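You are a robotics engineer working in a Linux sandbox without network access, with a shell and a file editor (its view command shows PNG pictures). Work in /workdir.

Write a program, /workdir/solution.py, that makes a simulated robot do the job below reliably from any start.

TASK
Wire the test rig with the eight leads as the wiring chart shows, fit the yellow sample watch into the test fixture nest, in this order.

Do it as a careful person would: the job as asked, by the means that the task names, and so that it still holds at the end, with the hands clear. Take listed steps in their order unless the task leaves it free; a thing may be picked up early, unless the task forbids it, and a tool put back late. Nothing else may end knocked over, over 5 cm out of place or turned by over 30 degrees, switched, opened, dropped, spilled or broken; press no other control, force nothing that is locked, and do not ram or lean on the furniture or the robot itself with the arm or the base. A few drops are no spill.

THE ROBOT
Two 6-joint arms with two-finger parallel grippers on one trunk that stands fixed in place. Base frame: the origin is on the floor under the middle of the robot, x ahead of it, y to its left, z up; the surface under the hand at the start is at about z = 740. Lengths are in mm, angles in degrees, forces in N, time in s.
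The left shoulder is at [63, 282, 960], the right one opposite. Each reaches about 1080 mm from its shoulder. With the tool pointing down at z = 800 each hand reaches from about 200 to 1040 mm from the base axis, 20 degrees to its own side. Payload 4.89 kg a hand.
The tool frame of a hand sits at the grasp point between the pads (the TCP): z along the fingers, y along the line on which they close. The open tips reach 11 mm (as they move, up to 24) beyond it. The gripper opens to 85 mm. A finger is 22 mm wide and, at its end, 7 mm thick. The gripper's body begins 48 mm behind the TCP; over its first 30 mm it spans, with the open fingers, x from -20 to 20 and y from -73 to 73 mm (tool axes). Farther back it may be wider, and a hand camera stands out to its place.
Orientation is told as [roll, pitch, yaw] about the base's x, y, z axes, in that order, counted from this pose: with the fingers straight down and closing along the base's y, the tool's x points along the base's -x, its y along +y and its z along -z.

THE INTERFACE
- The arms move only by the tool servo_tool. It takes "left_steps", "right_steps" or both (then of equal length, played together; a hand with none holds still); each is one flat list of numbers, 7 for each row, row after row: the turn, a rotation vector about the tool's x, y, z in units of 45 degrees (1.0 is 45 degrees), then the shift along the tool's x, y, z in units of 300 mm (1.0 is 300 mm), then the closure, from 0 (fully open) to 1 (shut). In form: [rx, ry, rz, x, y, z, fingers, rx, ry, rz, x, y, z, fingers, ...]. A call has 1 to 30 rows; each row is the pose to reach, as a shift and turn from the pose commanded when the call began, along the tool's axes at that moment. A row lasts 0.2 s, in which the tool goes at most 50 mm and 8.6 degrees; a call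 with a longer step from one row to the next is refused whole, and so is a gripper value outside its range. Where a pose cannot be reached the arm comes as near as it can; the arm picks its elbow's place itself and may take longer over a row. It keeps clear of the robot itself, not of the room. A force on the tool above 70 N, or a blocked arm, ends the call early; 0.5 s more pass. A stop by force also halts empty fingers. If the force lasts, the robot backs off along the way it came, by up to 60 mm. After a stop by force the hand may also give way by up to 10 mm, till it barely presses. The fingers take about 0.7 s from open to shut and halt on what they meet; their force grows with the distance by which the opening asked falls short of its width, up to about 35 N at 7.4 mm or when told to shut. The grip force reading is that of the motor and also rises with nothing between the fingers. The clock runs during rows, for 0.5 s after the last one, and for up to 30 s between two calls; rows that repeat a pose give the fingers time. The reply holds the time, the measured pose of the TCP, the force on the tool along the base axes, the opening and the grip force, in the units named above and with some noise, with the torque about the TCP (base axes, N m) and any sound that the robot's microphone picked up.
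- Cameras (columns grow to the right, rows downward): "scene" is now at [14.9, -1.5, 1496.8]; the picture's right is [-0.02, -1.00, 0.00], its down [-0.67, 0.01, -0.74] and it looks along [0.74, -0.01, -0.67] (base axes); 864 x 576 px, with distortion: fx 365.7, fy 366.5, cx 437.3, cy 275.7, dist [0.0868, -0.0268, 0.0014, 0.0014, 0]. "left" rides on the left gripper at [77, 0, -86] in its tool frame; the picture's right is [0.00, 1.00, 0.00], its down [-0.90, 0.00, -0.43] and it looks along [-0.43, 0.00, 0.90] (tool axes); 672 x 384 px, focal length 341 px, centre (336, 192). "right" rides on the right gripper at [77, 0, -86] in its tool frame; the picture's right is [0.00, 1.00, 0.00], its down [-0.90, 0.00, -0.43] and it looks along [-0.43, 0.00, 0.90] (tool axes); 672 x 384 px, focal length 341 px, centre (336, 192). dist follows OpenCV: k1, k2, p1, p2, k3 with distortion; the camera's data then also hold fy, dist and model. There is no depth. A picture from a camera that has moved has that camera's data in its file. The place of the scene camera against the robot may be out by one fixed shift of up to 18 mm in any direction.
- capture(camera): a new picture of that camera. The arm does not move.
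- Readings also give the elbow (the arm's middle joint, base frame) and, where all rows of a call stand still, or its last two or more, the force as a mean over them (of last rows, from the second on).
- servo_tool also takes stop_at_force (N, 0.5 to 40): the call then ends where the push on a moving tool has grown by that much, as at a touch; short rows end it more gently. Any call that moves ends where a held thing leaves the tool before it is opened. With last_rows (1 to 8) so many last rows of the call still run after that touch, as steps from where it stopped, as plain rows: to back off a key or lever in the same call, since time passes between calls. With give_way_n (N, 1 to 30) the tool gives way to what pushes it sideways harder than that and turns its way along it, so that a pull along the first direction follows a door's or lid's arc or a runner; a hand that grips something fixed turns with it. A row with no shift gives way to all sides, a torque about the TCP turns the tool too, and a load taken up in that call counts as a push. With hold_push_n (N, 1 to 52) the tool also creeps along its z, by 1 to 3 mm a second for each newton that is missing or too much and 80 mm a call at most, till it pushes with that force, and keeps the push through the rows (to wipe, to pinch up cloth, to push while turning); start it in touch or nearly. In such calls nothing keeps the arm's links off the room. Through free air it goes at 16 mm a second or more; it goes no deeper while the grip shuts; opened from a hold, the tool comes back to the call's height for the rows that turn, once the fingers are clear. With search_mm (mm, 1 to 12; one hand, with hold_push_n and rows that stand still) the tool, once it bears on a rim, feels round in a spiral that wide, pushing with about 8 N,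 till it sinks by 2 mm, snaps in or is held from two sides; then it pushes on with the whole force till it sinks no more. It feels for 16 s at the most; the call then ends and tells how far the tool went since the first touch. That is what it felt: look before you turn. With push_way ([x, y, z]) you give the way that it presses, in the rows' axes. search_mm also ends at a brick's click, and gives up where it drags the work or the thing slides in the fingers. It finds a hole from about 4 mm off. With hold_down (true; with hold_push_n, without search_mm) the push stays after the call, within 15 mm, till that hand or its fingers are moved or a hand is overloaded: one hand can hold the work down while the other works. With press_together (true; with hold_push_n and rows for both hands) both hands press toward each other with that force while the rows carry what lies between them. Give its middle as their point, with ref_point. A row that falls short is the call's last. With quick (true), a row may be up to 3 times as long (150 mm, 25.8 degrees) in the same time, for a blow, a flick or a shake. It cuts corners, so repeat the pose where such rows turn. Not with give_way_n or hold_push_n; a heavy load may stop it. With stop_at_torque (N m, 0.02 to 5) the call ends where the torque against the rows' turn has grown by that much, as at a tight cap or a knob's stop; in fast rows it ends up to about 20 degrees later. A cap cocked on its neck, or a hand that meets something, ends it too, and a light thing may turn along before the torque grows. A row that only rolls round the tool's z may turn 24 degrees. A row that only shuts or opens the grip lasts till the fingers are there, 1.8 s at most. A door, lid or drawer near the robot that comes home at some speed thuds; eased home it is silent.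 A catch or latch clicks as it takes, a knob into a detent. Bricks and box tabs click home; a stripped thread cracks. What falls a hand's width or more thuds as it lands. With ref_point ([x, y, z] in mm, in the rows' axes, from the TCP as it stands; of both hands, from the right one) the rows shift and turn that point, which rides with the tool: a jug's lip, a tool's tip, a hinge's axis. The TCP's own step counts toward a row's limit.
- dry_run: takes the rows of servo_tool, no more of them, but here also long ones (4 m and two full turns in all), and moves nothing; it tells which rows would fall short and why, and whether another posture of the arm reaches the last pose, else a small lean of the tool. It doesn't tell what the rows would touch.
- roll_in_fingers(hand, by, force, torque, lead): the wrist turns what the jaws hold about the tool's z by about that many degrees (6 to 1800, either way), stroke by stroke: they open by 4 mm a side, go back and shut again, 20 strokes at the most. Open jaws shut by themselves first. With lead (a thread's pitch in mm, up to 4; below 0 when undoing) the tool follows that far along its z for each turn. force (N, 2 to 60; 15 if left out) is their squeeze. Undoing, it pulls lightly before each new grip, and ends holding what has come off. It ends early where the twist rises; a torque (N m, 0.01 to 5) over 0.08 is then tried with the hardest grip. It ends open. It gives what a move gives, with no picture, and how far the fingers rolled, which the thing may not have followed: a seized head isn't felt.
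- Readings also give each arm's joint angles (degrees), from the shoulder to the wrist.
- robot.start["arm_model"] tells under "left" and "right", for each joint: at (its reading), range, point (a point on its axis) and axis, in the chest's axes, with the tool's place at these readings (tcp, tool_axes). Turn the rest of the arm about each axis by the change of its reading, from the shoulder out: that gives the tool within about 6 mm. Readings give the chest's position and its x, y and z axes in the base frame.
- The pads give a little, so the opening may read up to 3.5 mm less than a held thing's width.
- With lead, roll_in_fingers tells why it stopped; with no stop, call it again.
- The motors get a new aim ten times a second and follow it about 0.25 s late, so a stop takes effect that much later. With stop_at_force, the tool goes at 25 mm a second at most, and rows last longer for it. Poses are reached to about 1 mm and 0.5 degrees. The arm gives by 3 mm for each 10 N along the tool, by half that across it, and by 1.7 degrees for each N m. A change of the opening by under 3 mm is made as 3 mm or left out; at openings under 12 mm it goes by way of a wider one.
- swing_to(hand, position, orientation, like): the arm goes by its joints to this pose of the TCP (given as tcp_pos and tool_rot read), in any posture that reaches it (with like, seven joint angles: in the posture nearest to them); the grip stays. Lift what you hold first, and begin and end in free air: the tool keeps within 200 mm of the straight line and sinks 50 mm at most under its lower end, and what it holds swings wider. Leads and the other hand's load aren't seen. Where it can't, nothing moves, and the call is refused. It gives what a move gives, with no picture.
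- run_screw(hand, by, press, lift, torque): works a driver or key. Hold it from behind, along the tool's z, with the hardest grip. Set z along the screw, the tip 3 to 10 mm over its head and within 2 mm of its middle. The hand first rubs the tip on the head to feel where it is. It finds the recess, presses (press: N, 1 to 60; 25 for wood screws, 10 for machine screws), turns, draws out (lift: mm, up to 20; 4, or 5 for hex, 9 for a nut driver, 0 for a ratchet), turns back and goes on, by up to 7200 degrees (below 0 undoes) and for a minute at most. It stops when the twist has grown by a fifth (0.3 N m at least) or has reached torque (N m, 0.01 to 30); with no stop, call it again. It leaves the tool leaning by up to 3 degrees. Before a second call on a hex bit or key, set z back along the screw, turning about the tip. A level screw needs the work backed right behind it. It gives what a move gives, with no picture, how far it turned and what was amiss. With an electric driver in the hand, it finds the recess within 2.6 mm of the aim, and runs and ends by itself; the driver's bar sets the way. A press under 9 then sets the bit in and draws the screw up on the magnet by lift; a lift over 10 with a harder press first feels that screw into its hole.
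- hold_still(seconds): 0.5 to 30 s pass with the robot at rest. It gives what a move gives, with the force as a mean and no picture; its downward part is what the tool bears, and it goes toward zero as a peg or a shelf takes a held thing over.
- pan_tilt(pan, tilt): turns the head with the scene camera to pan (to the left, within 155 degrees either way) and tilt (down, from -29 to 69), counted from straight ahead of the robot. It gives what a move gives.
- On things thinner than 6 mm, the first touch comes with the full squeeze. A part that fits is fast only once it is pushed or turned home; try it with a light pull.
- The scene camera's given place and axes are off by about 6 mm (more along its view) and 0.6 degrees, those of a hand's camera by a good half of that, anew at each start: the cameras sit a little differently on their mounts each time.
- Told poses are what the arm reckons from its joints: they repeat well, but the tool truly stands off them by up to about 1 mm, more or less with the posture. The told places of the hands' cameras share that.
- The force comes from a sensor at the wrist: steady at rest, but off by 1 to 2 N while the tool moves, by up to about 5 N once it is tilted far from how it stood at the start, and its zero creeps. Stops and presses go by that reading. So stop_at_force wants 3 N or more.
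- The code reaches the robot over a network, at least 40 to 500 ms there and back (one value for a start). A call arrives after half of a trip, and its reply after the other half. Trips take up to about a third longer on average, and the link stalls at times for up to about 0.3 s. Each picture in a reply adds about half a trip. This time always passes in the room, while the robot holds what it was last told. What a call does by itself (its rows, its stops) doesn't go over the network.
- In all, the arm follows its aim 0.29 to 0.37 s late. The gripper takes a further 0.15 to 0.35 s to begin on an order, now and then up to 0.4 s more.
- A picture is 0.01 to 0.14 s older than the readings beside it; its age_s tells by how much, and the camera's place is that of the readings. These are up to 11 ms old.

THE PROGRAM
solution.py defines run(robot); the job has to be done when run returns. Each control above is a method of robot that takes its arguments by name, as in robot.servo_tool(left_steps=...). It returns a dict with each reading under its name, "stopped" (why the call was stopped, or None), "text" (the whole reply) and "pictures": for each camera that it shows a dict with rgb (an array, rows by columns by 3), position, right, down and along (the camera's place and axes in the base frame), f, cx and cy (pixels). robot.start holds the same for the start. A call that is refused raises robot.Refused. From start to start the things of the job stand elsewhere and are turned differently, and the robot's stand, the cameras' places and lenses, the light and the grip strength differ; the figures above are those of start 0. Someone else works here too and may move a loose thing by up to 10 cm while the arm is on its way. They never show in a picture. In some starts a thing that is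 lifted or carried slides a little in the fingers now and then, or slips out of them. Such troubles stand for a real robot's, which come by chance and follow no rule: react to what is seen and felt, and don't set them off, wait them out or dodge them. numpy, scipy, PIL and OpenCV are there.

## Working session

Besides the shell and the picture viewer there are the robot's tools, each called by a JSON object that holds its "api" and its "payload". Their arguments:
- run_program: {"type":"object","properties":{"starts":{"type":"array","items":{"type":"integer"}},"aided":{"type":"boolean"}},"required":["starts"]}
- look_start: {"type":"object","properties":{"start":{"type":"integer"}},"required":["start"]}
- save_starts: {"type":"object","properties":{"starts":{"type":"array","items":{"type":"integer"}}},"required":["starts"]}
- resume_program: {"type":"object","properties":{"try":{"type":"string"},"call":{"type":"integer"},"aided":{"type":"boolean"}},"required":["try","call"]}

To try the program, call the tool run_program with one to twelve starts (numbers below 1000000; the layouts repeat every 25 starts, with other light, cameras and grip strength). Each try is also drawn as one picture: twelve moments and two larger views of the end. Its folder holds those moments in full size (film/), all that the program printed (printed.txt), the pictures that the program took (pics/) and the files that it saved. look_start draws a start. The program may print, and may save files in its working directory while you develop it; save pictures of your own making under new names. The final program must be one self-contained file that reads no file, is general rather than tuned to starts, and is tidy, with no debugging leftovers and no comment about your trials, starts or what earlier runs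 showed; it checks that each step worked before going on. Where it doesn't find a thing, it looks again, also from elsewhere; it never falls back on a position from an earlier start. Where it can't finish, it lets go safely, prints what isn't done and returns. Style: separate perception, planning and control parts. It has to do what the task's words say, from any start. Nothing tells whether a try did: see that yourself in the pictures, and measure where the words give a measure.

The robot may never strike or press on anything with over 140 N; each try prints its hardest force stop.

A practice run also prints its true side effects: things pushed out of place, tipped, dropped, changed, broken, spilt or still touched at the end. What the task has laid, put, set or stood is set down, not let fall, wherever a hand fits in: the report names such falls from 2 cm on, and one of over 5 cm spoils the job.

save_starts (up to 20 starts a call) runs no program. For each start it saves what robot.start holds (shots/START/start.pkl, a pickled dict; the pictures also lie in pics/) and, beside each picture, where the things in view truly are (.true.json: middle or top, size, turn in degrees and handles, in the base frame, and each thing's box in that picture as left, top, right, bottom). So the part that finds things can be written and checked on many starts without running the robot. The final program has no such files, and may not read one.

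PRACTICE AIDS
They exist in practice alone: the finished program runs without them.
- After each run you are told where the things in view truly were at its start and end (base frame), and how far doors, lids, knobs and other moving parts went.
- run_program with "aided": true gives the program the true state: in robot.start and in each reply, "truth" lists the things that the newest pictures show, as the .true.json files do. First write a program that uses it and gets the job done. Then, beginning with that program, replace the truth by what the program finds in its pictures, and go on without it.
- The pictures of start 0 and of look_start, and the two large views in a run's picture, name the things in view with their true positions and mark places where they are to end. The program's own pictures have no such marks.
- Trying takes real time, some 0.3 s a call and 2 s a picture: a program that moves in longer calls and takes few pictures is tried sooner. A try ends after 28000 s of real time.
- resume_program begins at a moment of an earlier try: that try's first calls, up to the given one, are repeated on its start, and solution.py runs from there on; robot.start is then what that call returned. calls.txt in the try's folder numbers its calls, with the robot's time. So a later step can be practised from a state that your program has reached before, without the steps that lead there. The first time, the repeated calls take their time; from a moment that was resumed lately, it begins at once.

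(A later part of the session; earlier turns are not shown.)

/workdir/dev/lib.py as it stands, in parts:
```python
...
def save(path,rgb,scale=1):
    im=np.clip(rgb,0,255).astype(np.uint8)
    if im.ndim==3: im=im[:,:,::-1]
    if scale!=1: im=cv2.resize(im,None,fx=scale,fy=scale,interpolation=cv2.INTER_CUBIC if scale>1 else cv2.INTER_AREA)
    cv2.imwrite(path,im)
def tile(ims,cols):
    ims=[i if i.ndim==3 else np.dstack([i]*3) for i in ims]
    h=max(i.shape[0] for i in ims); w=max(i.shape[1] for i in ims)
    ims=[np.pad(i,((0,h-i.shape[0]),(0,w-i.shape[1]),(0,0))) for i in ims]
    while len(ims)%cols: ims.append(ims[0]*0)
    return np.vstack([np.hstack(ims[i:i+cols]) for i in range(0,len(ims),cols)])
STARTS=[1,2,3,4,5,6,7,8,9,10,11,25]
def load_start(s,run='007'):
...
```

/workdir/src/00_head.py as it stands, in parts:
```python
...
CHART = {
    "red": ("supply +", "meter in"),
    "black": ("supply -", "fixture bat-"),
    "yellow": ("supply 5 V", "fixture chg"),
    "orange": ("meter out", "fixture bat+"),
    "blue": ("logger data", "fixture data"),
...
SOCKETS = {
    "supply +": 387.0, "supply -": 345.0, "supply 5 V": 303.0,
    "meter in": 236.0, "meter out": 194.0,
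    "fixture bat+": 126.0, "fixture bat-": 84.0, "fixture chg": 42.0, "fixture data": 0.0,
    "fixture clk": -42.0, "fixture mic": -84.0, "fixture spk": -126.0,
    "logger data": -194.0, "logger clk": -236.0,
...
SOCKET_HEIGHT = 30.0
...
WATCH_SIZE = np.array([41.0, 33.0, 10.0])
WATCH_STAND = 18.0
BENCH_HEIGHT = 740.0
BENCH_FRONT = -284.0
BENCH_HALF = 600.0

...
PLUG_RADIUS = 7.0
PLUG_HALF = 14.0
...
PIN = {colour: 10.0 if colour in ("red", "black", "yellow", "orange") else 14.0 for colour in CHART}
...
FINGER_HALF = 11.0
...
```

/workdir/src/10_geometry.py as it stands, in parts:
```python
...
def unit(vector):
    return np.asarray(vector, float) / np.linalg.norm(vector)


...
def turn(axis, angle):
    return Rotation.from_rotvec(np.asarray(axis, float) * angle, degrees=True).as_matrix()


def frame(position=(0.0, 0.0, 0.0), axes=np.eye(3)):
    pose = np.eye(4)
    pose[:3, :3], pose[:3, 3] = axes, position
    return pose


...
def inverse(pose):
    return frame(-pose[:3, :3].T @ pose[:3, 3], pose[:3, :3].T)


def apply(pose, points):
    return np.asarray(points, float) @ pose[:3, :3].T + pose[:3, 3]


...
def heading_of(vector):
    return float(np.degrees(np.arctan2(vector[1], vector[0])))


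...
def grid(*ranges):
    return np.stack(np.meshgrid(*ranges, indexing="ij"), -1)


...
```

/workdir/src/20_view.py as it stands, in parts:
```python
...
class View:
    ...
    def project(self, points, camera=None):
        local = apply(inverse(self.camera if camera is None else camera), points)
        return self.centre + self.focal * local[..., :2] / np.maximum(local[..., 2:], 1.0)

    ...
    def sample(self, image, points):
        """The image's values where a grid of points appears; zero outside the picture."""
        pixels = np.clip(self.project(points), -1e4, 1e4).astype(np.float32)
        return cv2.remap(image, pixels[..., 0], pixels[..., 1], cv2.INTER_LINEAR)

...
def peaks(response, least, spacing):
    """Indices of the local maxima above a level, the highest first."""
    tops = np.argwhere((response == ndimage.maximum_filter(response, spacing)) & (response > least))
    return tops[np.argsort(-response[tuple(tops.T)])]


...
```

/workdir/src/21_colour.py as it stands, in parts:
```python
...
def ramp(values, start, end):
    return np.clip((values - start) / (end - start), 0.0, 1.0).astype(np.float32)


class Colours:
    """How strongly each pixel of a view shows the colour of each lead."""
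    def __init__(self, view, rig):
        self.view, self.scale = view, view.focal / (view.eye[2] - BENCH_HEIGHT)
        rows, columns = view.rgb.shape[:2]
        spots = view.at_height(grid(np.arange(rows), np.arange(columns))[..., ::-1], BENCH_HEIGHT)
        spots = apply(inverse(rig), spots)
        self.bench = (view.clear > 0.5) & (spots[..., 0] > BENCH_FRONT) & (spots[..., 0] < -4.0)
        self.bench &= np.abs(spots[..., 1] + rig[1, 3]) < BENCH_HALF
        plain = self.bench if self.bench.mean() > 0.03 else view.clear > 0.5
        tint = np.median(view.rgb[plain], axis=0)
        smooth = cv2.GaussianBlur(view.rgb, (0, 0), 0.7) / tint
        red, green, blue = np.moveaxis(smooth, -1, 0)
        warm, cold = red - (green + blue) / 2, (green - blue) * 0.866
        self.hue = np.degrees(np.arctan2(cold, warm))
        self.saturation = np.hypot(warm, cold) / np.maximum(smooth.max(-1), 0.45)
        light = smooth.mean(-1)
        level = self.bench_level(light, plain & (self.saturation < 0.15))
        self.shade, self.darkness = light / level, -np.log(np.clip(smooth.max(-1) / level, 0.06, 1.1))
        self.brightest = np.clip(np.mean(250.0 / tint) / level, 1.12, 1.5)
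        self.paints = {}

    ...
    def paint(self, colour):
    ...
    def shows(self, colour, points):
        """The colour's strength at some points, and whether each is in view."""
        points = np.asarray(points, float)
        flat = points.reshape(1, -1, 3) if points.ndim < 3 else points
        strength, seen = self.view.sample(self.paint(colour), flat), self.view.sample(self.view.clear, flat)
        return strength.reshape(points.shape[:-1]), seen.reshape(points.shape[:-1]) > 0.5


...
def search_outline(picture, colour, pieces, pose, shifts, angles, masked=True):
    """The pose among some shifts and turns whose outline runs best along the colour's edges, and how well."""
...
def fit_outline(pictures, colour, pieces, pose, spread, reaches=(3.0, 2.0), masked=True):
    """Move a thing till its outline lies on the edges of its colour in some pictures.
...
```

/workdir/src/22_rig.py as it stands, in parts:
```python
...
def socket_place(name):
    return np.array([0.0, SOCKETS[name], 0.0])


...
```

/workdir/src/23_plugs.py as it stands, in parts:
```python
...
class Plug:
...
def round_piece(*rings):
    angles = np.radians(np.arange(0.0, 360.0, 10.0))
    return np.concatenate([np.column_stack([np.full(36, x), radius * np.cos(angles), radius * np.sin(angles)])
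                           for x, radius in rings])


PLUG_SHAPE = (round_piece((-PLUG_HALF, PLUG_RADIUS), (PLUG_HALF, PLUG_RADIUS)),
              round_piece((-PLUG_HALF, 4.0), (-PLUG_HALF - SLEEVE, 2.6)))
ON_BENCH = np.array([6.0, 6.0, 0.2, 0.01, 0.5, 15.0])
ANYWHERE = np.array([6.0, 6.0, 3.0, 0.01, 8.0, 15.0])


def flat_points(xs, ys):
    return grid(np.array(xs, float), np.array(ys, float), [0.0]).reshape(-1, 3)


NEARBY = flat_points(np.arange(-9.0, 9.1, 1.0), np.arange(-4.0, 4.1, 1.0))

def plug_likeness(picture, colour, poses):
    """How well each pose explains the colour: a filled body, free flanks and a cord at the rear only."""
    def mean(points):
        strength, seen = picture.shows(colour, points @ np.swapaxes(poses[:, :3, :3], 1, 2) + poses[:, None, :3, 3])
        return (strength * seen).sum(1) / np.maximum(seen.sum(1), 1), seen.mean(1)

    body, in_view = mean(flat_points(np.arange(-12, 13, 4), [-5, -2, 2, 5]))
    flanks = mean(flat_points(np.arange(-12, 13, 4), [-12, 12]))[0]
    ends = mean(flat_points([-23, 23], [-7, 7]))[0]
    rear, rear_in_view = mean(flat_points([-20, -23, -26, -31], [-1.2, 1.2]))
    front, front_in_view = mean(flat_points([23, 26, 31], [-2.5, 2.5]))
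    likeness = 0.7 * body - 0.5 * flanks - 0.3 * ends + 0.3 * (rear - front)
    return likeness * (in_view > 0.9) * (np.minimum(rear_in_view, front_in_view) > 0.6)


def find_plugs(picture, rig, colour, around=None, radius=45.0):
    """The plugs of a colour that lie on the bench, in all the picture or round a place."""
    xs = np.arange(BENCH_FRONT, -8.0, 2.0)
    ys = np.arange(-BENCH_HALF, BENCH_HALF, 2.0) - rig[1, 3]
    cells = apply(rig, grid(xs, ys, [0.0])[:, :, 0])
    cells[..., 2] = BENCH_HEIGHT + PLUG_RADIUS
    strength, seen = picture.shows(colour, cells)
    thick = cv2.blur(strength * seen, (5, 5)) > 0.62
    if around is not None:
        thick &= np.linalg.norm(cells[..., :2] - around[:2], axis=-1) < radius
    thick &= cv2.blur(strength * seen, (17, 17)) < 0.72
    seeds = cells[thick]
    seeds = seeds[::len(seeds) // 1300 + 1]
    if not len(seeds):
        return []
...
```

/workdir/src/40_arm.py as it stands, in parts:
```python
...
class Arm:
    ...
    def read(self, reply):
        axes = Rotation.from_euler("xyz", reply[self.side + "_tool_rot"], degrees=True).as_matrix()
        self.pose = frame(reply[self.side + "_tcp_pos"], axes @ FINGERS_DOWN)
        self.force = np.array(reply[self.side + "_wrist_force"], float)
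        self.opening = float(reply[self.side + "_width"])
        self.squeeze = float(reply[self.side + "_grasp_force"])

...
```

View /workdir/tmp/m.png

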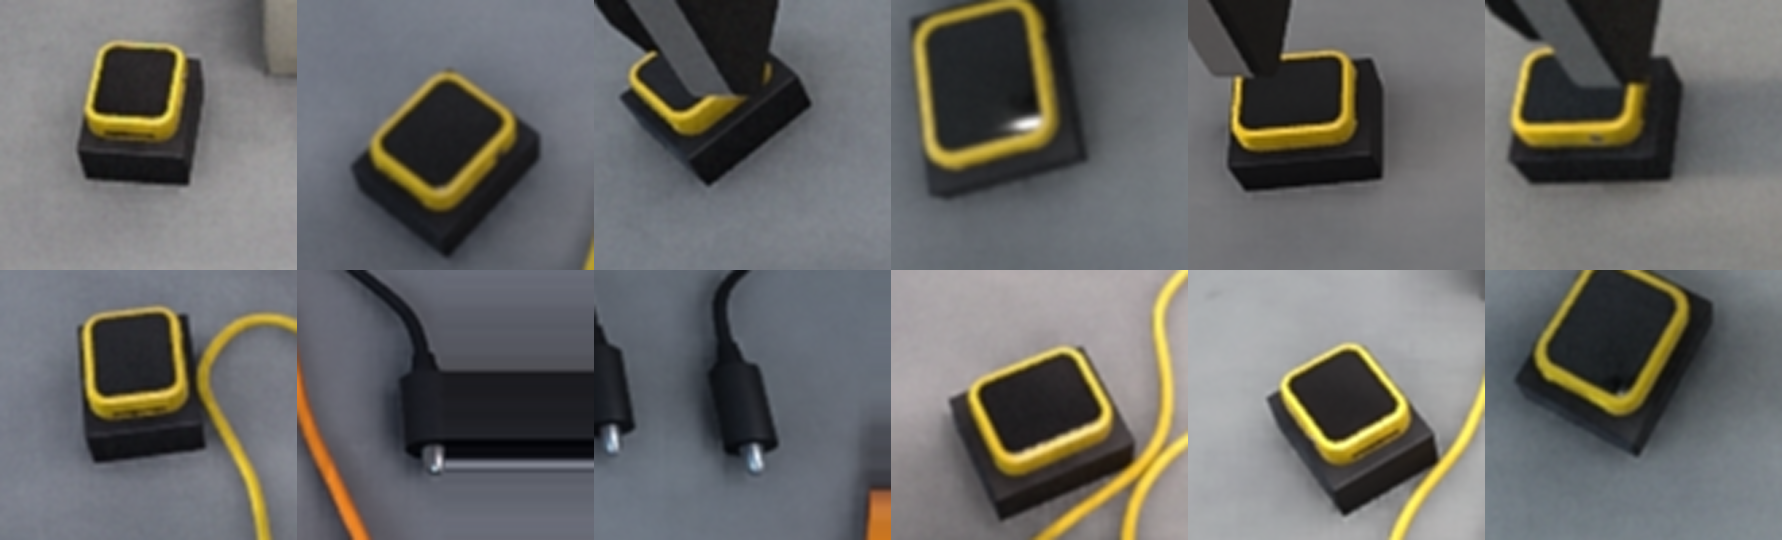

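```bash
cd /workdir; grep -v "^ *$" runs/004_start0/printed.txt | cut -c1-170 | sed -n '1,60p'
```

```text
 right t 2.1 at [ 599.8 -329.9 1000.1] err [-0.2  0.1  0.1] [0. 0. 0.] w 85.1 gf 0.0 F [ 0.5  0.  -0.5] q 102.0 -4.7 kin [302.1   4.7] []
 left t 3.8 at [700.4 299.5 900.6] err [ 0.4 -0.5  0.6] [0. 0. 0.] w 85.1 gf 0.0 F [-0.3 -0.6  0.7] q 92.0 -1.2 kin [249.1  -1.2] []
[{'name': 'red plug', 'centre': [753.0, 372.0, 747.0], 'size': [14.0, 14.0, 48.0], 'yaw': -97.0, 'tilt': 90, 'foot_top_z': [740.0, 754.0]}, {'name': 'red plug', 'centre':
 left t 4.9 at [700.1 299.7 900.3] err [ 0.1 -0.3  0.3] [0. 0. 0.] w 85.1 gf 0.0 F [-0.3 -0.3  0.9] q 92.2 -1.2 kin [249.5  -1.2] []
 left t 11.2 at [761.1 327.2 814.4] err [ 0.7 -0.3  0.5] [ 0.1  0.2 -0.1] w 28.5 gf 0.1 F [-0.4 -0.6  0.2] q 80.1 169.9 kin [191.1 169.9] []
 left t 12.5 at [761.  326.8 772.6] err [ 0.6 -0.7  0.7] [ 0.1  0.2 -0.2] w 28.5 gf 0.1 F [-0.1 -0.4  0.4] q 81.4 169.8 kin [196.8 169.8] []
STOP stopped in row 6 (left hand): the force on the tool changed by as much as was asked; the commanded pose now lies on the row's line, as far along as the tool got
touch left t 14.3 at [760.8 327.1 768.2] err [0. 0. 0.] [0. 0. 0.] w 28.5 gf 0.5 F [-0.7  0.1  2.2] q 81.5 169.8 kin [197.4 169.8] ["stopped in row 6 (left hand): the for
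 left t 15.2 at [760.8 327.1 768.3] err [ 0.   0.  -0.6] [0. 0. 0.] w 28.5 gf 0.1 F [-0.5  0.1  1.3] q 81.5 169.8 kin [197.4 169.8] []
grip left t 17.0 at [760.8 327.1 768.4] err [ 0.   0.  -0.5] [0. 0. 0.] w 14.1 gf 34.5 F [-0.5  0.1  1.3] q 81.5 169.8 kin [197.4 169.8] []
plug in hand [ 0.01 -0.28 21.49]
 left t 18.0 at [760.6 327.2 808.2] err [-0.2  0.1 -0.7] [0. 0. 0.] w 14.1 gf 34.8 F [-0.2  0.1 -0.1] q 80.4 169.8 kin [192.6 169.8] []
 left t 24.4 at [829.3 272.2 811. ] err [ 0.   0.4 -0.4] [-0.3 -0.2  0.3] w 14.1 gf 34.6 F [-0.7  0.1  1.3] q 73.6 1.0 kin [162.5   1. ] []
 left t 25.6 at [859.1 272.5 791.3] err [-0.2  0.7 -0.1] [-0.3 -0.2  0.3] w 14.1 gf 34.5 F [-0.1 -0.3  0.8] q 67.0 1.0 kin [135.2   1. ] []
push 2 left t 27.1 at [861.  272.5 791.6] err [-0.3  0.7  0.2] [-0.3 -0.2  0.3] w 14.1 gf 35.5 F [-0.6  0.   1.1] q 66.5 1.0 kin [133.3   1. ] []
push 4 left t 28.5 at [863.  272.7 791.5] err [-0.3  0.9  0.1] [-0.3 -0.2  0.3] w 14.1 gf 35.0 F [-0.9  0.4  0.8] q 65.9 1.0 kin [131.4   0.9] []
push 6 left t 29.8 at [864.3 272.5 791.4] err [-1.   0.7 -0. ] [-0.3 -0.1  0.3] w 14.1 gf 35.1 F [-4.2  0.5  1.2] q 65.4 1.0 kin [129.6   1. ] []
push 8 left t 31.2 at [865.2 271.9 791.2] err [-2.1  0.1 -0.2] [-0.3  0.1  0.3] w 14.1 gf 35.2 F [-9.  -0.3  2.3] q 64.9 1.0 kin [127.8   1. ] []
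push 10 left t 32.6 at [866.7 271.4 791.3] err [-2.6 -0.4 -0.1] [-0.4  0.2  0.2] w 14.1 gf 35.0 F [-10.4  -1.5   3. ] q 64.5 0.9 kin [125.9   0.9] []
push 12 left t 33.9 at [867.7 271.4 791.2] err [-3.6 -0.4 -0.2] [-0.4  0.3  0.2] w 14.1 gf 34.7 F [-13.5  -0.8   3.4] q 64.0 0.9 kin [124.5   0.9] []
push 14 left t 35.3 at [868.3 271.5 791.2] err [-5.  -0.3 -0.2] [-0.4  0.6  0.2] w 14.1 gf 34.6 F [-18.4  -0.4   4. ] q 63.5 1.0 kin [122.6   0.9] []
push 16 left t 36.6 at [869.1 271.4 790.5] err [-6.2 -0.4 -0.9] [-0.4  0.8  0.2] w 14.1 gf 34.9 F [-21.2  -0.4   3.3] q 63.0 1.0 kin [121.    0.9] []
push 18 left t 38.0 at [871.7 271.3 789.9] err [-5.6 -0.5 -1.5] [-0.4  0.9  0.2] w 14.1 gf 34.8 F [-17.9  -0.9   0.9] q 62.4 1.0 kin [118.    0.9] []
push 20 left t 39.4 at [873.9 271.4 790. ] err [-5.4 -0.4 -1.4] [-0.3  1.   0.3] w 14.1 gf 35.1 F [-20.1  -0.9   2.3] q 61.7 1.0 kin [115.4   1. ] ['heard: snap']
push 22 left t 40.7 at [874.2 271.4 790. ] err [-7.1 -0.4 -1.4] [-0.4  1.3  0.3] w 14.1 gf 34.4 F [-24.9  -0.8   3.7] q 61.2 1.0 kin [113.9   1. ] []
push 24 left t 42.1 at [876.3 271.3 789.6] err [-7.  -0.5 -1.8] [-0.3  1.3  0.3] w 14.1 gf 35.2 F [-25.2  -0.3   4.1] q 60.6 1.0 kin [111.7   1. ] []
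push 26 left t 43.4 at [877.8 271.2 789.4] err [-7.5 -0.6 -2. ] [-0.3  1.4  0.3] w 14.1 gf 34.9 F [-27.1   0.    2.6] q 60.0 1.0 kin [109.8   1. ] []
push 28 left t 44.8 at [879.4 271.4 789.2] err [-7.9 -0.4 -2.2] [-0.3  1.5  0.3] w 14.1 gf 34.8 F [-27.9  -0.3   2.5] q 59.5 1.0 kin [107.8   1. ] []
rebased
push 30 left t 46.2 at [887.2 271.6 789.2] err [-2.1 -0.2 -2.2] [0.1 0.4 0. ] w 14.1 gf 34.8 F [-47.   -2.3   2.1] q 58.5 0.8 kin [104.5   0.8] []
 left t 47.4 at [887.2 271.5 789.2] err [ 0.  -0.1  0. ] [ 0.  -0.   0.2] w 14.1 gf 34.6 F [-27.9  -1.    2.5] q 58.5 1.0 kin [104.5   1. ] []
 left t 50.2 at [887.2 271.5 789.3] err [ 0.  -0.1  0.1] [ 0.  -0.   0.2] w 26.3 gf 0.0 F [ 0.2 -0.8  1.3] q 58.7 1.0 kin [104.5   1. ] []
 left t 51.4 at [883.5 272.2 840.7] err [6.3 0.6 1.5] [-0.  -1.6  0.2] w 26.3 gf 0.0 F [0.3 0.1 0.3] q 59.8 1.0 kin [108.8   1. ] []
[{'name': 'red plug', 'centre': [753.0, 373.0, 747.0], 'size': [14.0, 14.0, 48.0], 'yaw': -97.0, 'tilt': 90, 'foot_top_z': [740.0, 754.0]}, {'name': 'red plug', 'centre':
 left t 52.5 at [883.4 272.3 841.1] err [6.2 0.7 1.9] [-0.  -1.5  0.2] w 26.3 gf 0.0 F [ 0.3 -0.2  0.3] q 59.8 1.0 kin [108.4   1. ] []
 left t 59.0 at [773.1 372.7 812.5] err [ 7.7  1.2 -1.4] [ 0.1 -1.7 -0.1] w 26.3 gf 0.0 F [ 0.  -0.6  0.8] q 80.5 166.3 kin [192.8 166.3] []
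 left t 60.2 at [774.2 372.7 771.9] err [ 8.8  1.2 -0. ] [ 0.1 -1.8 -0. ] w 26.6 gf 0.2 F [-0.2 -1.7  2.9] q 81.4 166.4 kin [197.3 166.4] []
rebased
STOP stopped in row 6 (left hand): the force on the tool changed by as much as was asked; the commanded pose now lies on the row's line, as far along as the tool got
touch left t 62.0 at [771.  372.5 767.3] err [0. 0. 0.] [0. 0. 0.] w 26.3 gf 0.2 F [0.2 0.  2.4] q 81.6 166.4 kin [198.2 166.4] ["stopped in row 6 (left hand): the force 
 left t 63.0 at [771.1 372.5 767.4] err [ 0.1  0.  -0.6] [-0.   0.5  0. ] w 26.3 gf 0.1 F [0.  0.  1.5] q 81.1 166.4 kin [195.8 166.4] []
grip left t 64.8 at [771.1 372.5 767.3] err [ 0.1  0.  -0.7] [-0.   0.5  0. ] w 14.1 gf 35.1 F [-0.2  0.2  1.2] q 81.1 166.4 kin [195.8 166.4] []
plug in hand [-5.48  1.75 20.77]
 left t 65.7 at [771.4 372.6 807.7] err [ 0.4  0.1 -0.3] [-0.   0.5  0. ] w 14.1 gf 34.8 F [-0.4 -0.4  0.6] q 80.0 166.4 kin [190.6 166.4] []
 left t 72.4 at [824.1 421.9 811.4] err [-0.1 -0.9 -0.4] [0.  0.5 0. ] w 14.1 gf 34.5 F [-0.4 -0.3  0.9] q 76.5 -10.5 kin [175.  -10.5] []
 left t 73.6 at [854.  422.6 791. ] err [-0.2 -0.2 -0.8] [-0.1  0.5 -0. ] w 14.1 gf 34.7 F [-0.5  0.3  0.7] q 69.9 -10.2 kin [147.2 -10.2] []
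search left t 91.3 at [863.7 422.4 785.4] err [ 9.5 -0.4 -6.4] [ 1.   0.8 -0. ] w 13.7 gf 34.7 F [-10.4   0.6   0.7] q 67.2 -9.7 kin [136.6  -9.8] ['the left tool went si
rebased
 left t 92.6 at [863.7 422.3 785.4] err [ 0.  -0.1  0. ] [0. 0. 0.] w 13.7 gf 34.6 F [-10.3   0.5   0.8] q 67.2 -9.7 kin [136.6  -9.8] []
 left t 95.6 at [863.7 422.3 785.4] err [ 0.  -0.1  0. ] [0. 0. 0.] w 26.3 gf 0.0 F [ 0.  -0.2  1.2] q 67.3 -9.7 kin [136.6  -9.8] []
 left t 96.7 at [855.4 422.2 835.9] err [ 1.7 -0.2  0.5] [-0.1 -0.5 -0. ] w 26.3 gf 0.0 F [-0.3 -0.2  0.5] q 68.4 -9.9 kin [140.8  -9.9] []
 left t 98.5 at [761.5 330.3 900. ] err [1.5 0.3 0. ] [-0.1 -0.4  0.1] w 26.3 gf 0.0 F [0.1 0.5 0.5] q 90.7 -3.8 kin [242.4  -3.8] []
[{'name': 'red plug', 'centre': [881.0, 422.0, 768.0], 'size': [14.0, 14.0, 48.0], 'yaw': 88.0, 'tilt': 96, 'foot_top_z': [757.0, 778.0]}, {'name': 'red plug', 'centre': 
```

```bash
cd /workdir; python3 - <<'E'
p='/workdir/src/23_plugs.py'; s=open(p).read()
s=s.replace("""    xs = np.arange(BENCH_FRONT, -8.0, 2.0)
    ys = np.arange(-BENCH_HALF, BENCH_HALF, 2.0) - rig[1, 3]
    cells = apply(rig, grid(xs, ys, [0.0])[:, :, 0])
    cells[..., 2] = BENCH_HEIGHT + PLUG_RADIUS
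""","""    cells = bench_cells(rig, PLUG_RADIUS)
""")
s=s.replace("""def plug_likeness""",'''def bench_cells(rig, height):
    """A grid of 2 mm cells over the bench in front of the rig, at a height above it."""
    cells = grid(np.arange(BENCH_FRONT, -6.0, 2.0), np.arange(-BENCH_HALF, BENCH_HALF, 2.0), [height - SOCKET_HEIGHT])
    return apply(rig, cells[:, :, 0])


def plug_likeness''')
s+='''

def refit_plug(pictures, plug):
    """The plug's pose, height and pitch included, from pictures out of two directions; None if it has gone."""
    pose, edged = fit_outline(pictures, plug.colour, PLUG_SHAPE, plug.pose, ANYWHERE, (4.0, 3.0, 2.0))
    last = search_outline(pictures[-1], plug.colour, PLUG_SHAPE, pose, NEARBY, (0,))[0]
    if edged < 0.6 or np.linalg.norm((last - pose)[:3, 3]) > 2.5:
        return None
    pitch = np.degrees(np.arcsin(pose[2, 0]))
    return Plug(plug.colour, frame(pose[:3, 3], turn(Z, heading_of(pose[:3, 0])) @ turn(Y, -pitch)), edged)


def held_plug(picture, colour, grip):
    """The pose of a held plug in the tool frame as a picture shows it, and how well it shows."""
    tool = picture.view.tool
    shifts = flat_points(np.arange(-12.0, 12.1, 0.5), [-1.0, -0.5, 0.0, 0.5, 1.0])
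    pose = search_outline(picture, colour, PLUG_SHAPE, tool @ grip, shifts, (0,), masked=False)[0]
    pose, edged = fit_outline([picture], colour, PLUG_SHAPE, pose, IN_HAND, masked=False)
    return inverse(tool) @ pose, edged


def seating(pictures, rig, colour, socket):
    """How far a plug of that colour stands out from its place in a socket; None where there is none."""
    home = rig @ frame(socket_place(socket) - PLUG_HALF * X)
    shifts = flat_points(np.arange(-PIN[colour], 2.1, 1.0), np.arange(-2.0, 2.1, 1.0))
    sightings = []
    for picture in pictures:
        if abs((inverse(rig) @ picture.view.camera)[1, 3] - SOCKETS[socket]) < 140.0:
            pose = search_outline(picture, colour, PLUG_SHAPE, home, shifts, (0,))[0]
            pose, edged = fit_outline([picture], colour, PLUG_SHAPE, pose, IN_SOCKET)
            strength, seen = picture.shows(colour, apply(pose, flat_points(np.arange(-12, 9, 4), [-3, 0, 3])))
            if seen.all():
                sightings.append((edged * strength.mean(), -(inverse(home) @ pose)[0, 3]))
    likeness, gap = max(sightings, default=(0.0, 0.0))
    log("seating", socket, round(likeness, 2), round(gap, 1))
    return gap if likeness > 0.35 else None


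class Clutter:
    """What lies round a plug, in maps of 1 mm cells in its frame."""

    SPAN = np.arange(-45.0, 46.0)

    def __init__(self, picture, plug):
        view, flat = picture.view, frame(plug.place, turn(Z, plug.heading))
        pin = round_piece((PLUG_HALF, 3.0), (PLUG_HALF + PIN[plug.colour], 3.0))
        own = np.zeros(view.rgb.shape[:2], np.uint8)
        for piece in (*PLUG_SHAPE, pin):
            cv2.fillConvexPoly(own, cv2.convexHull(np.round(view.project(apply(plug.pose, piece))).astype(np.int32)), 1)
        away = cv2.distanceTransform(1 - own, cv2.DIST_L2, 3) / picture.scale
        paints = {colour: picture.paint(colour) for colour in CHART}
        paints["black"] = paints["black"] * ramp(picture.darkness, 0.6, 0.9)
        beside = np.max([paint * (away > (4.5 if colour == "black" else 1.5)) for colour, paint in paints.items()], 0)
        foreign = np.max([paint for colour, paint in paints.items() if colour != plug.colour], 0)
        cells = grid(self.SPAN, self.SPAN, [0.0])[:, :, 0]
        self.cords = view.sample((beside * view.clear).astype(np.float32), apply(flat, cells - 3.0 * Z)) > 0.5
        disc = cv2.getStructuringElement(cv2.MORPH_ELLIPSE, (9, 9))
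        self.bodies = cv2.morphologyEx(self.cords.astype(np.uint8), cv2.MORPH_OPEN, disc) > 0
        self.above = view.sample(foreign, apply(flat, cells + PLUG_RADIUS * Z)) > 0.5

    def area(self, layer, along, inner, outer):
        """The covered area in the two strips that the fingers take up beside the plug's axis."""
        across = (np.abs(self.SPAN) >= inner) & (np.abs(self.SPAN) <= outer)
        return int(layer[np.abs(self.SPAN - along) <= FINGER_HALF + 1.0][:, across].sum())
'''
s=s.replace("ANYWHERE = np.array([6.0, 6.0, 3.0, 0.01, 8.0, 15.0])\n","""ANYWHERE = np.array([6.0, 6.0, 3.0, 0.01, 8.0, 15.0])
IN_HAND = np.array([4.0, 1.0, 0.3, 0.01, 1.0, 1.0])
IN_SOCKET = np.array([4.0, 1.5, 0.3, 0.01, 1.0, 3.0])
""")
open(p,'w').write(s)
p='/workdir/src/00_head.py'; s=open(p).read()
s=s.replace("BENCH_HALF = 600.0","BENCH_HALF = 700.0")
open(p,'w').write(s)
p='/workdir/src/21_colour.py'; s=open(p).read()
s=s.replace("self.bench &= np.abs(spots[..., 1] + rig[1, 3]) < BENCH_HALF","self.bench &= np.abs(spots[..., 1]) < BENCH_HALF")
open(p,'w').write(s)
E
cat > src/24_watch.py <<'E'


# ---------------------------------------------------------------------------
# Perception: the watch
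# ---------------------------------------------------------------------------

def watch_rim(inset, height):
    """Points round the watch's rounded case; its frame sits in the middle of its top."""
    angles = np.radians(np.arange(5.0, 360.0, 10.0))
    round_way = np.column_stack([np.cos(angles), np.sin(angles)])
    rim = np.sign(round_way) * (WATCH_SIZE[:2] / 2 - WATCH_CORNER) + round_way * max(WATCH_CORNER - inset, 0.0)
    return np.column_stack([rim, np.full(len(rim), height)])


WATCH_SHAPE = (np.concatenate([watch_rim(1.0, 0.0), watch_rim(0.0, -1.5), watch_rim(0.0, -8.5), watch_rim(1.0, -10.0)]),)


def watch_likeness(picture, poses):
    """How well each pose explains a yellow rim round a glass that is not yellow."""
    def mean(colour, points):
        strength, seen = picture.shows(colour, points @ np.swapaxes(poses[:, :3, :3], 1, 2) + poses[:, None, :3, 3])
        return (strength * seen).mean(1)

    sides = np.concatenate([flat_points([-19.3, 19.3], np.arange(-9, 10, 3)),
                            flat_points(np.arange(-12, 13, 3), [-15.3, 15.3])])
    glass = flat_points(np.arange(-14, 15, 7), [-10, 0, 10])
    dark = picture.view.sample(ramp(picture.darkness, 0.3, 0.7) * picture.view.clear,
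                               glass @ np.swapaxes(poses[:, :3, :3], 1, 2) + poses[:, None, :3, 3]).mean(1)
    return np.minimum(mean("yellow", sides) * 1.2, 1.0) * dark - mean("yellow", glass)


def find_watch(picture, rig, tops):
    """The pose of the watch, which may have its top at one of some heights in the rig's frame, or None."""
    best = (0.5, None)
    for top in tops:
        cells = grid(np.arange(BENCH_FRONT, 150.0, 2.0), np.arange(-BENCH_HALF, BENCH_HALF, 2.0), [top])[:, :, 0]
        cells = apply(rig, cells)
        yellow, seen = picture.shows("yellow", cells)
        ring = cv2.blur(yellow * seen, (23, 23)) - 3.0 * cv2.blur(yellow, (11, 11))
        ring *= cv2.blur(picture.view.sample(picture.darkness, cells), (11, 11)) > 0.4
        for cell in peaks(ring, 0.08, 15)[:3]:
            seeds = cells[tuple(cell)] + flat_points(np.arange(-7.5, 7.6, 1.5), np.arange(-7.5, 7.6, 1.5))
            poses = np.array([frame(seed, turn(Z, heading)) for heading in range(0, 180, 10) for seed in seeds])
            pose = poses[np.argmax(watch_likeness(picture, poses))]
            pose, edged = fit_outline([picture], "yellow", WATCH_SHAPE, pose, [4.0, 4.0, 0.2, 0.1, 0.1, 10.0])
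            likeness = watch_likeness(picture, pose[None])[0] * edged
            if likeness > best[0]:
                best = (likeness, pose)
    log("watch", round(best[0], 2))
    return best[1]


def refit_watch(pictures, pose):
    """The watch's pose, height included, from pictures out of two directions; None if it has gone."""
    pose, edged = fit_outline(pictures, "yellow", WATCH_SHAPE, pose, [6.0, 6.0, 6.0, 0.1, 0.1, 10.0], (5.0, 3.0, 2.0))
    return pose if edged > 0.7 and watch_likeness(pictures[-1], pose[None])[0] > 0.45 else None
E
sed -i 's/^WATCH_STAND = 18.0/WATCH_CORNER = 7.0\nWATCH_STAND = 18.0/' src/00_head.py
cat > src/05_debug.py <<'E'
import time as _time
_T0 = _time.time()
np.set_printoptions(suppress=True, precision=1, linewidth=200)
_LOG = []
def log(*words):
    _LOG.append(f"{_time.time() - _T0:4.0f} " + " ".join(str(w) for w in words))
    if "STARTS" not in globals():
        open("log.txt", "a").write(_LOG[-1] + "\n")
E
cat > dev/t5.py <<'E'
exec(open('/workdir/dev/lib.py').read())
ims=[]
for s in STARTS:
    D=load_start(s); rig=D['left']['rig']; out=f'{s}'; P=[]
    for v in D['left']['over']+D['left']['close']+D['right']['over'][:1]:
        pic=Colours(v,rig); t0=time.time()
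        w=find_watch(pic,rig,[-2,-20])
        if w is not None:
            out+=f' | {w[:3,3]} {heading_of(w[:3,0])%180:.0f} {_LOG[-1][-4:]}'; P.append((pic,w))
    if len(P)>1:
        w=refit_watch([p for p,_ in P[:2]],P[0][1]); out+=f' => {None if w is None else w[:3,3]}'
    print(out)
E
python3 dev/t5.py
```

```text
1 | [887.5 547.5 750.4] 174 0.86
2 | [788.6 431.4 750.1] 140 0.67 | [789.  416.1 750.1] 142  0.9 => None
3
4
5
6
7 | [841.2 405.5 749.7] 8 0.51 | [840.6 391.  749.7] 7 0.95 => None
8 | [798.2 454.7 750.7] 36 0.56 | [799.2 440.8 750.8] 39 0.83 => [789.  439.5 766.4]
9 | [853.4 448.1 750.4] 82 0.58 | [853.5 433.4 750.4] 81 0.86 => None
10 | [787.4 362.2 749.7] 116 0.69 | [787.3 347.  749.7] 115 0.85 => None
11 | [850.7 465.1 750.5] 34 0.64 | [850.6 449.4 750.5] 37 0.88 => None
25
```

```bash
cd /workdir; cat > dev/t6.py <<'E'
exec(open('/workdir/dev/lib.py').read())
ims=[]
for s in (1,2,7,8,10,11):
    D=load_start(s); rig=D['left']['rig']; P=[]
    for v in D['left']['over'][1:]:
        pic=Colours(v,rig)
        w=find_watch(pic,rig,[-20])
        if w is not None: P.append((pic,w))
    if len(P)<2: continue
    A=[];b=[]
    for pic,w in P:
        d=unit(w[:3,3]-5*Z-pic.view.eye); M=np.eye(3)-np.outer(d,d); A.append(M); b.append(M@pic.view.eye)
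    c=np.linalg.lstsq(np.vstack(A),np.concatenate(b),rcond=None)[0]; print(s,'centre',c)
    for pic,w in P:
        pose=frame(c+5*Z,w[:3,:3]); v=pic.view
        g=apply(pose,grid(np.arange(-30,30,.2),np.arange(-30,30,.2),[0.])[:,:,0])
        im=v.sample(v.rgb,g)
        for k in range(0,301,25): im[k-1:k,::5]=255; im[::5,k-1:k]=255
        ims.append(im)
save('tmp/m.png',tile(ims,5),1.2)
E
python3 dev/t6.py
```

```text
2 centre [778.  413.8 764.6]
7 centre [827.2 387.4 763.1]
8 centre [787.6 436.8 764.5]
10 centre [776.7 346.  763.8]
11 centre [835.2 444.5 765.2]
```

View /workdir/tmp/m.png

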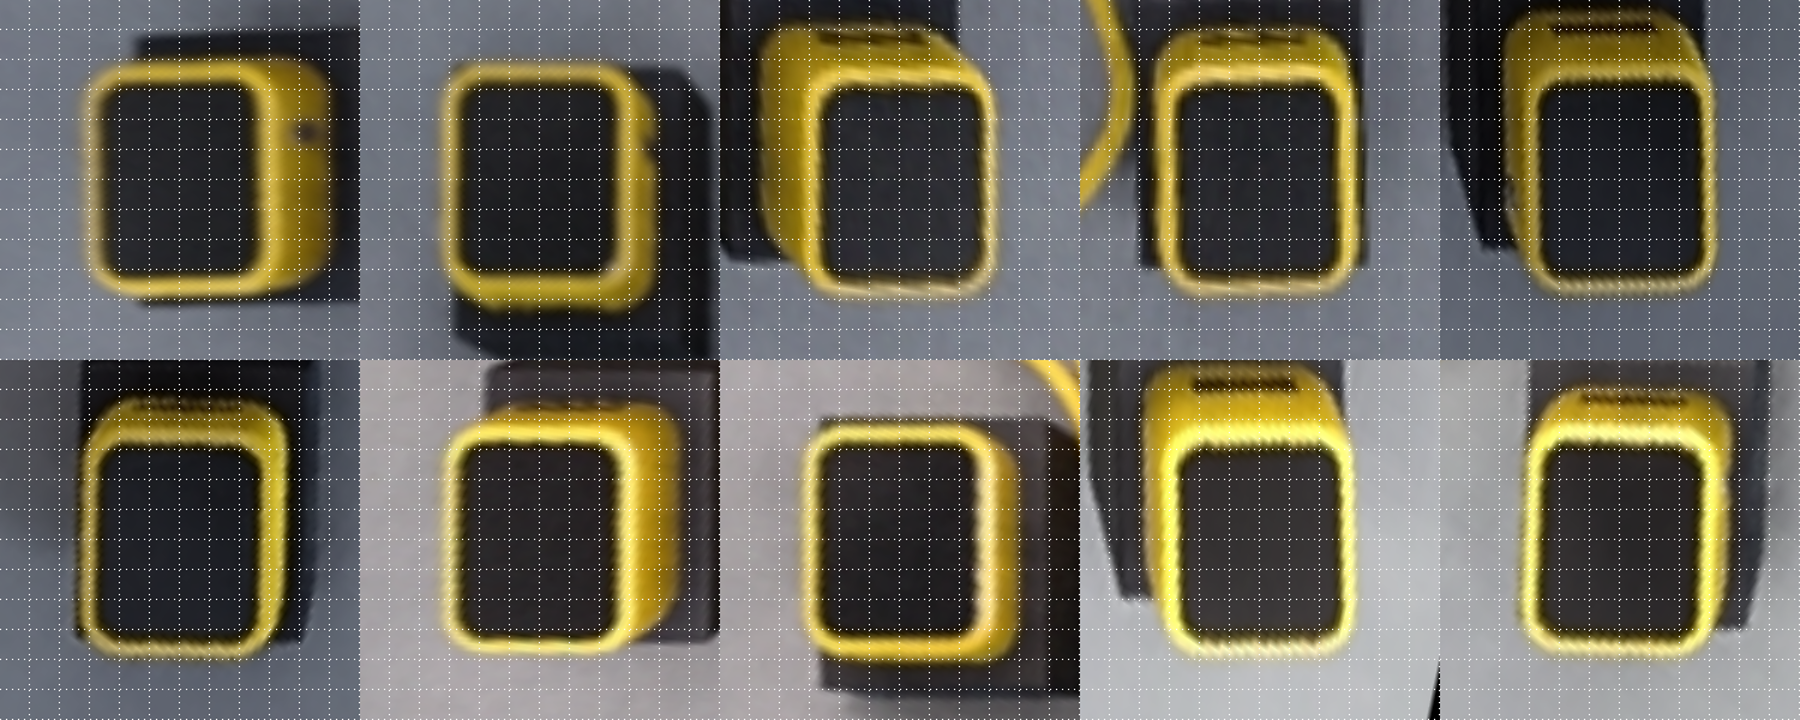

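```bash
cd /workdir; cat > src/24_watch.py <<'E'


# ---------------------------------------------------------------------------
# Perception: the watch
# ---------------------------------------------------------------------------

def watch_rim(inset):
    """Points round the watch's top, set in from its edge; its frame sits in the middle of the glass."""
    angles = np.radians(np.arange(5.0, 360.0, 10.0))
    ways = np.column_stack([np.cos(angles), np.sin(angles), np.zeros(len(angles))])
    return np.sign(ways) * (WATCH_SIZE / 2 - WATCH_CORNER) + ways * (WATCH_CORNER - inset)


GLASS_SHAPE = (watch_rim(WATCH_RIM),)


def watch_likeness(picture, poses):
    """How well each pose explains a yellow rim round a dark glass."""
    def mean(image, points):
        placed = points @ np.swapaxes(poses[:, :3, :3], 1, 2) + poses[:, None, :3, 3]
        return (picture.view.sample(image, placed) * picture.view.sample(picture.view.clear, placed)).mean(1)

    length, width = (WATCH_SIZE[:2] - WATCH_RIM) / 2
    rim = np.concatenate([flat_points([-length, length], np.arange(-9, 10, 3)),
                          flat_points(np.arange(-12, 13, 3), [-width, width])])
    glass = flat_points(np.arange(-14, 15, 7), [-11, 0, 11])
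    yellow = ramp(picture.paint("yellow"), 0.1, 0.6) * ramp(picture.darkness, 0.5, 0.1)
    return mean(yellow, rim) * mean(ramp(picture.darkness, 0.2, 0.6), glass)


def find_watch(picture, rig, tops):
    """The pose of the watch, which may have its top at one of some heights in the rig's frame, or None."""
    best = (0.5, None)
    for top in tops:
        cells = grid(np.arange(BENCH_FRONT, 150.0, 2.0), np.arange(-BENCH_HALF, BENCH_HALF, 2.0), [top])[:, :, 0]
        cells = apply(rig, cells)
        yellow, seen = picture.shows("yellow", cells)
        ring = cv2.blur(yellow * seen, (23, 23)) - 3.0 * cv2.blur(yellow, (9, 9))
        ring *= cv2.blur(picture.view.sample(picture.darkness, cells), (9, 9)) > 0.4
        for cell in peaks(ring, 0.08, 15)[:3]:
            seeds = cells[tuple(cell)] + flat_points(np.arange(-9.0, 9.1, 1.5), np.arange(-9.0, 9.1, 1.5))
            poses = np.array([frame(seed, turn(Z, heading)) for heading in range(0, 180, 10) for seed in seeds])
            pose = poses[np.argmax(watch_likeness(picture, poses))]
            pose, edged = fit_outline([picture], "black", GLASS_SHAPE, pose, [4.0, 4.0, 0.2, 0.1, 0.1, 10.0])
            likeness = watch_likeness(picture, pose[None])[0] * edged
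            if likeness > best[0]:
                best = (likeness, pose)
    log("watch", round(best[0], 2))
    return best[1]


def refit_watch(pictures, pose):
    """The watch's pose, height included, from pictures out of two directions; None if it has gone."""
    pose, edged = fit_outline(pictures, "black", GLASS_SHAPE, pose, [6.0, 6.0, 6.0, 0.1, 0.1, 10.0], (5.0, 3.0, 2.0))
    return pose if edged > 0.7 and watch_likeness(pictures[-1], pose[None])[0] > 0.45 else None
E
sed -i 's/^WATCH_SIZE = .*/WATCH_SIZE = np.array([39.0, 32.5, 10.5])\nWATCH_RIM = 2.7/' src/00_head.py; sed -i 's/\[-2,-20\]/[-1.5,-19.5]/' dev/t5.py; python3 dev/t5.py
```

```text
1 | [887.8 547.7 750.9] 176 0.96
2 | [789.2 431.9 750.5] 141 0.79 | [789.7 416.3 750.6] 141 0.99 => None
3
4
5
6
7 | [841.5 405.9 750.2] 8 0.64 | [841.1 390.6 750.2] 8 0.99 => None
8 | [798.7 455.  751.2] 38 0.67 | [799.4 440.7 751.3] 38 0.95 => None
9 | [853.9 448.4 750.8] 82 0.78 | [854.3 433.1 750.9] 82 0.95 => None
10 | [787.9 362.8 750.2] 116 0.85 | [788.1 347.1 750.2] 116 0.87 => None
11 | [851.  465.5 751. ] 35 0.79 | [850.9 449.5 751. ] 35 0.97 => None
25
```

```bash
cd /workdir; cat > dev/t6.py <<'E'
exec(open('/workdir/dev/lib.py').read())
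ims=[]
for s in (2,7,4,25):
    D=load_start(s); rig=D['left']['rig']; v=D['left']['over'][2]; pic=Colours(v,rig)
    for top in (6,-1.5,-10,-19.5,-30):
        w=find_watch(pic,rig,[top]); print(s,top,_LOG[-1][-4:],None if w is None else w[:3,3],end=' | ')
    print()
    ims+= [v.rgb[100:384,336:], pic.paint('yellow')[100:384,336:]*255, pic.darkness[100:384,336:]*128+30]
save('tmp/m.png',tile(ims,6),.9)
E
python3 dev/t6.py
```

```text
2 6 0.73 [775.  413.3 776.1] | 2 -1.5 0.89 [779.5 414.1 768.6] | 2 -10 0.98 [784.3 415.2 760.1] | 2 -19.5 0.99 [789.7 416.3 750.6] | 2 -30 0.99 [795.6 417.6 740.1] | 
7 6 0.77 [821.8 385.5 775.6] | 7 -1.5  0.9 [827.5 387.  768.1] | 7 -10 0.96 [834.  388.7 759.6] | 7 -19.5 0.99 [841.1 390.6 750.2] | 7 -30 0.94 [849.1 392.7 739.7] | 
4 6  0.5 None | 4 -1.5  0.5 None | 4 -10  0.5 None | 4 -19.5  0.5 None | 4 -30  0.5 None | 
25 6  0.5 None | 25 -1.5  0.5 None | 25 -10  0.5 None | 25 -19.5  0.5 None | 25 -30  0.5 None | 
```

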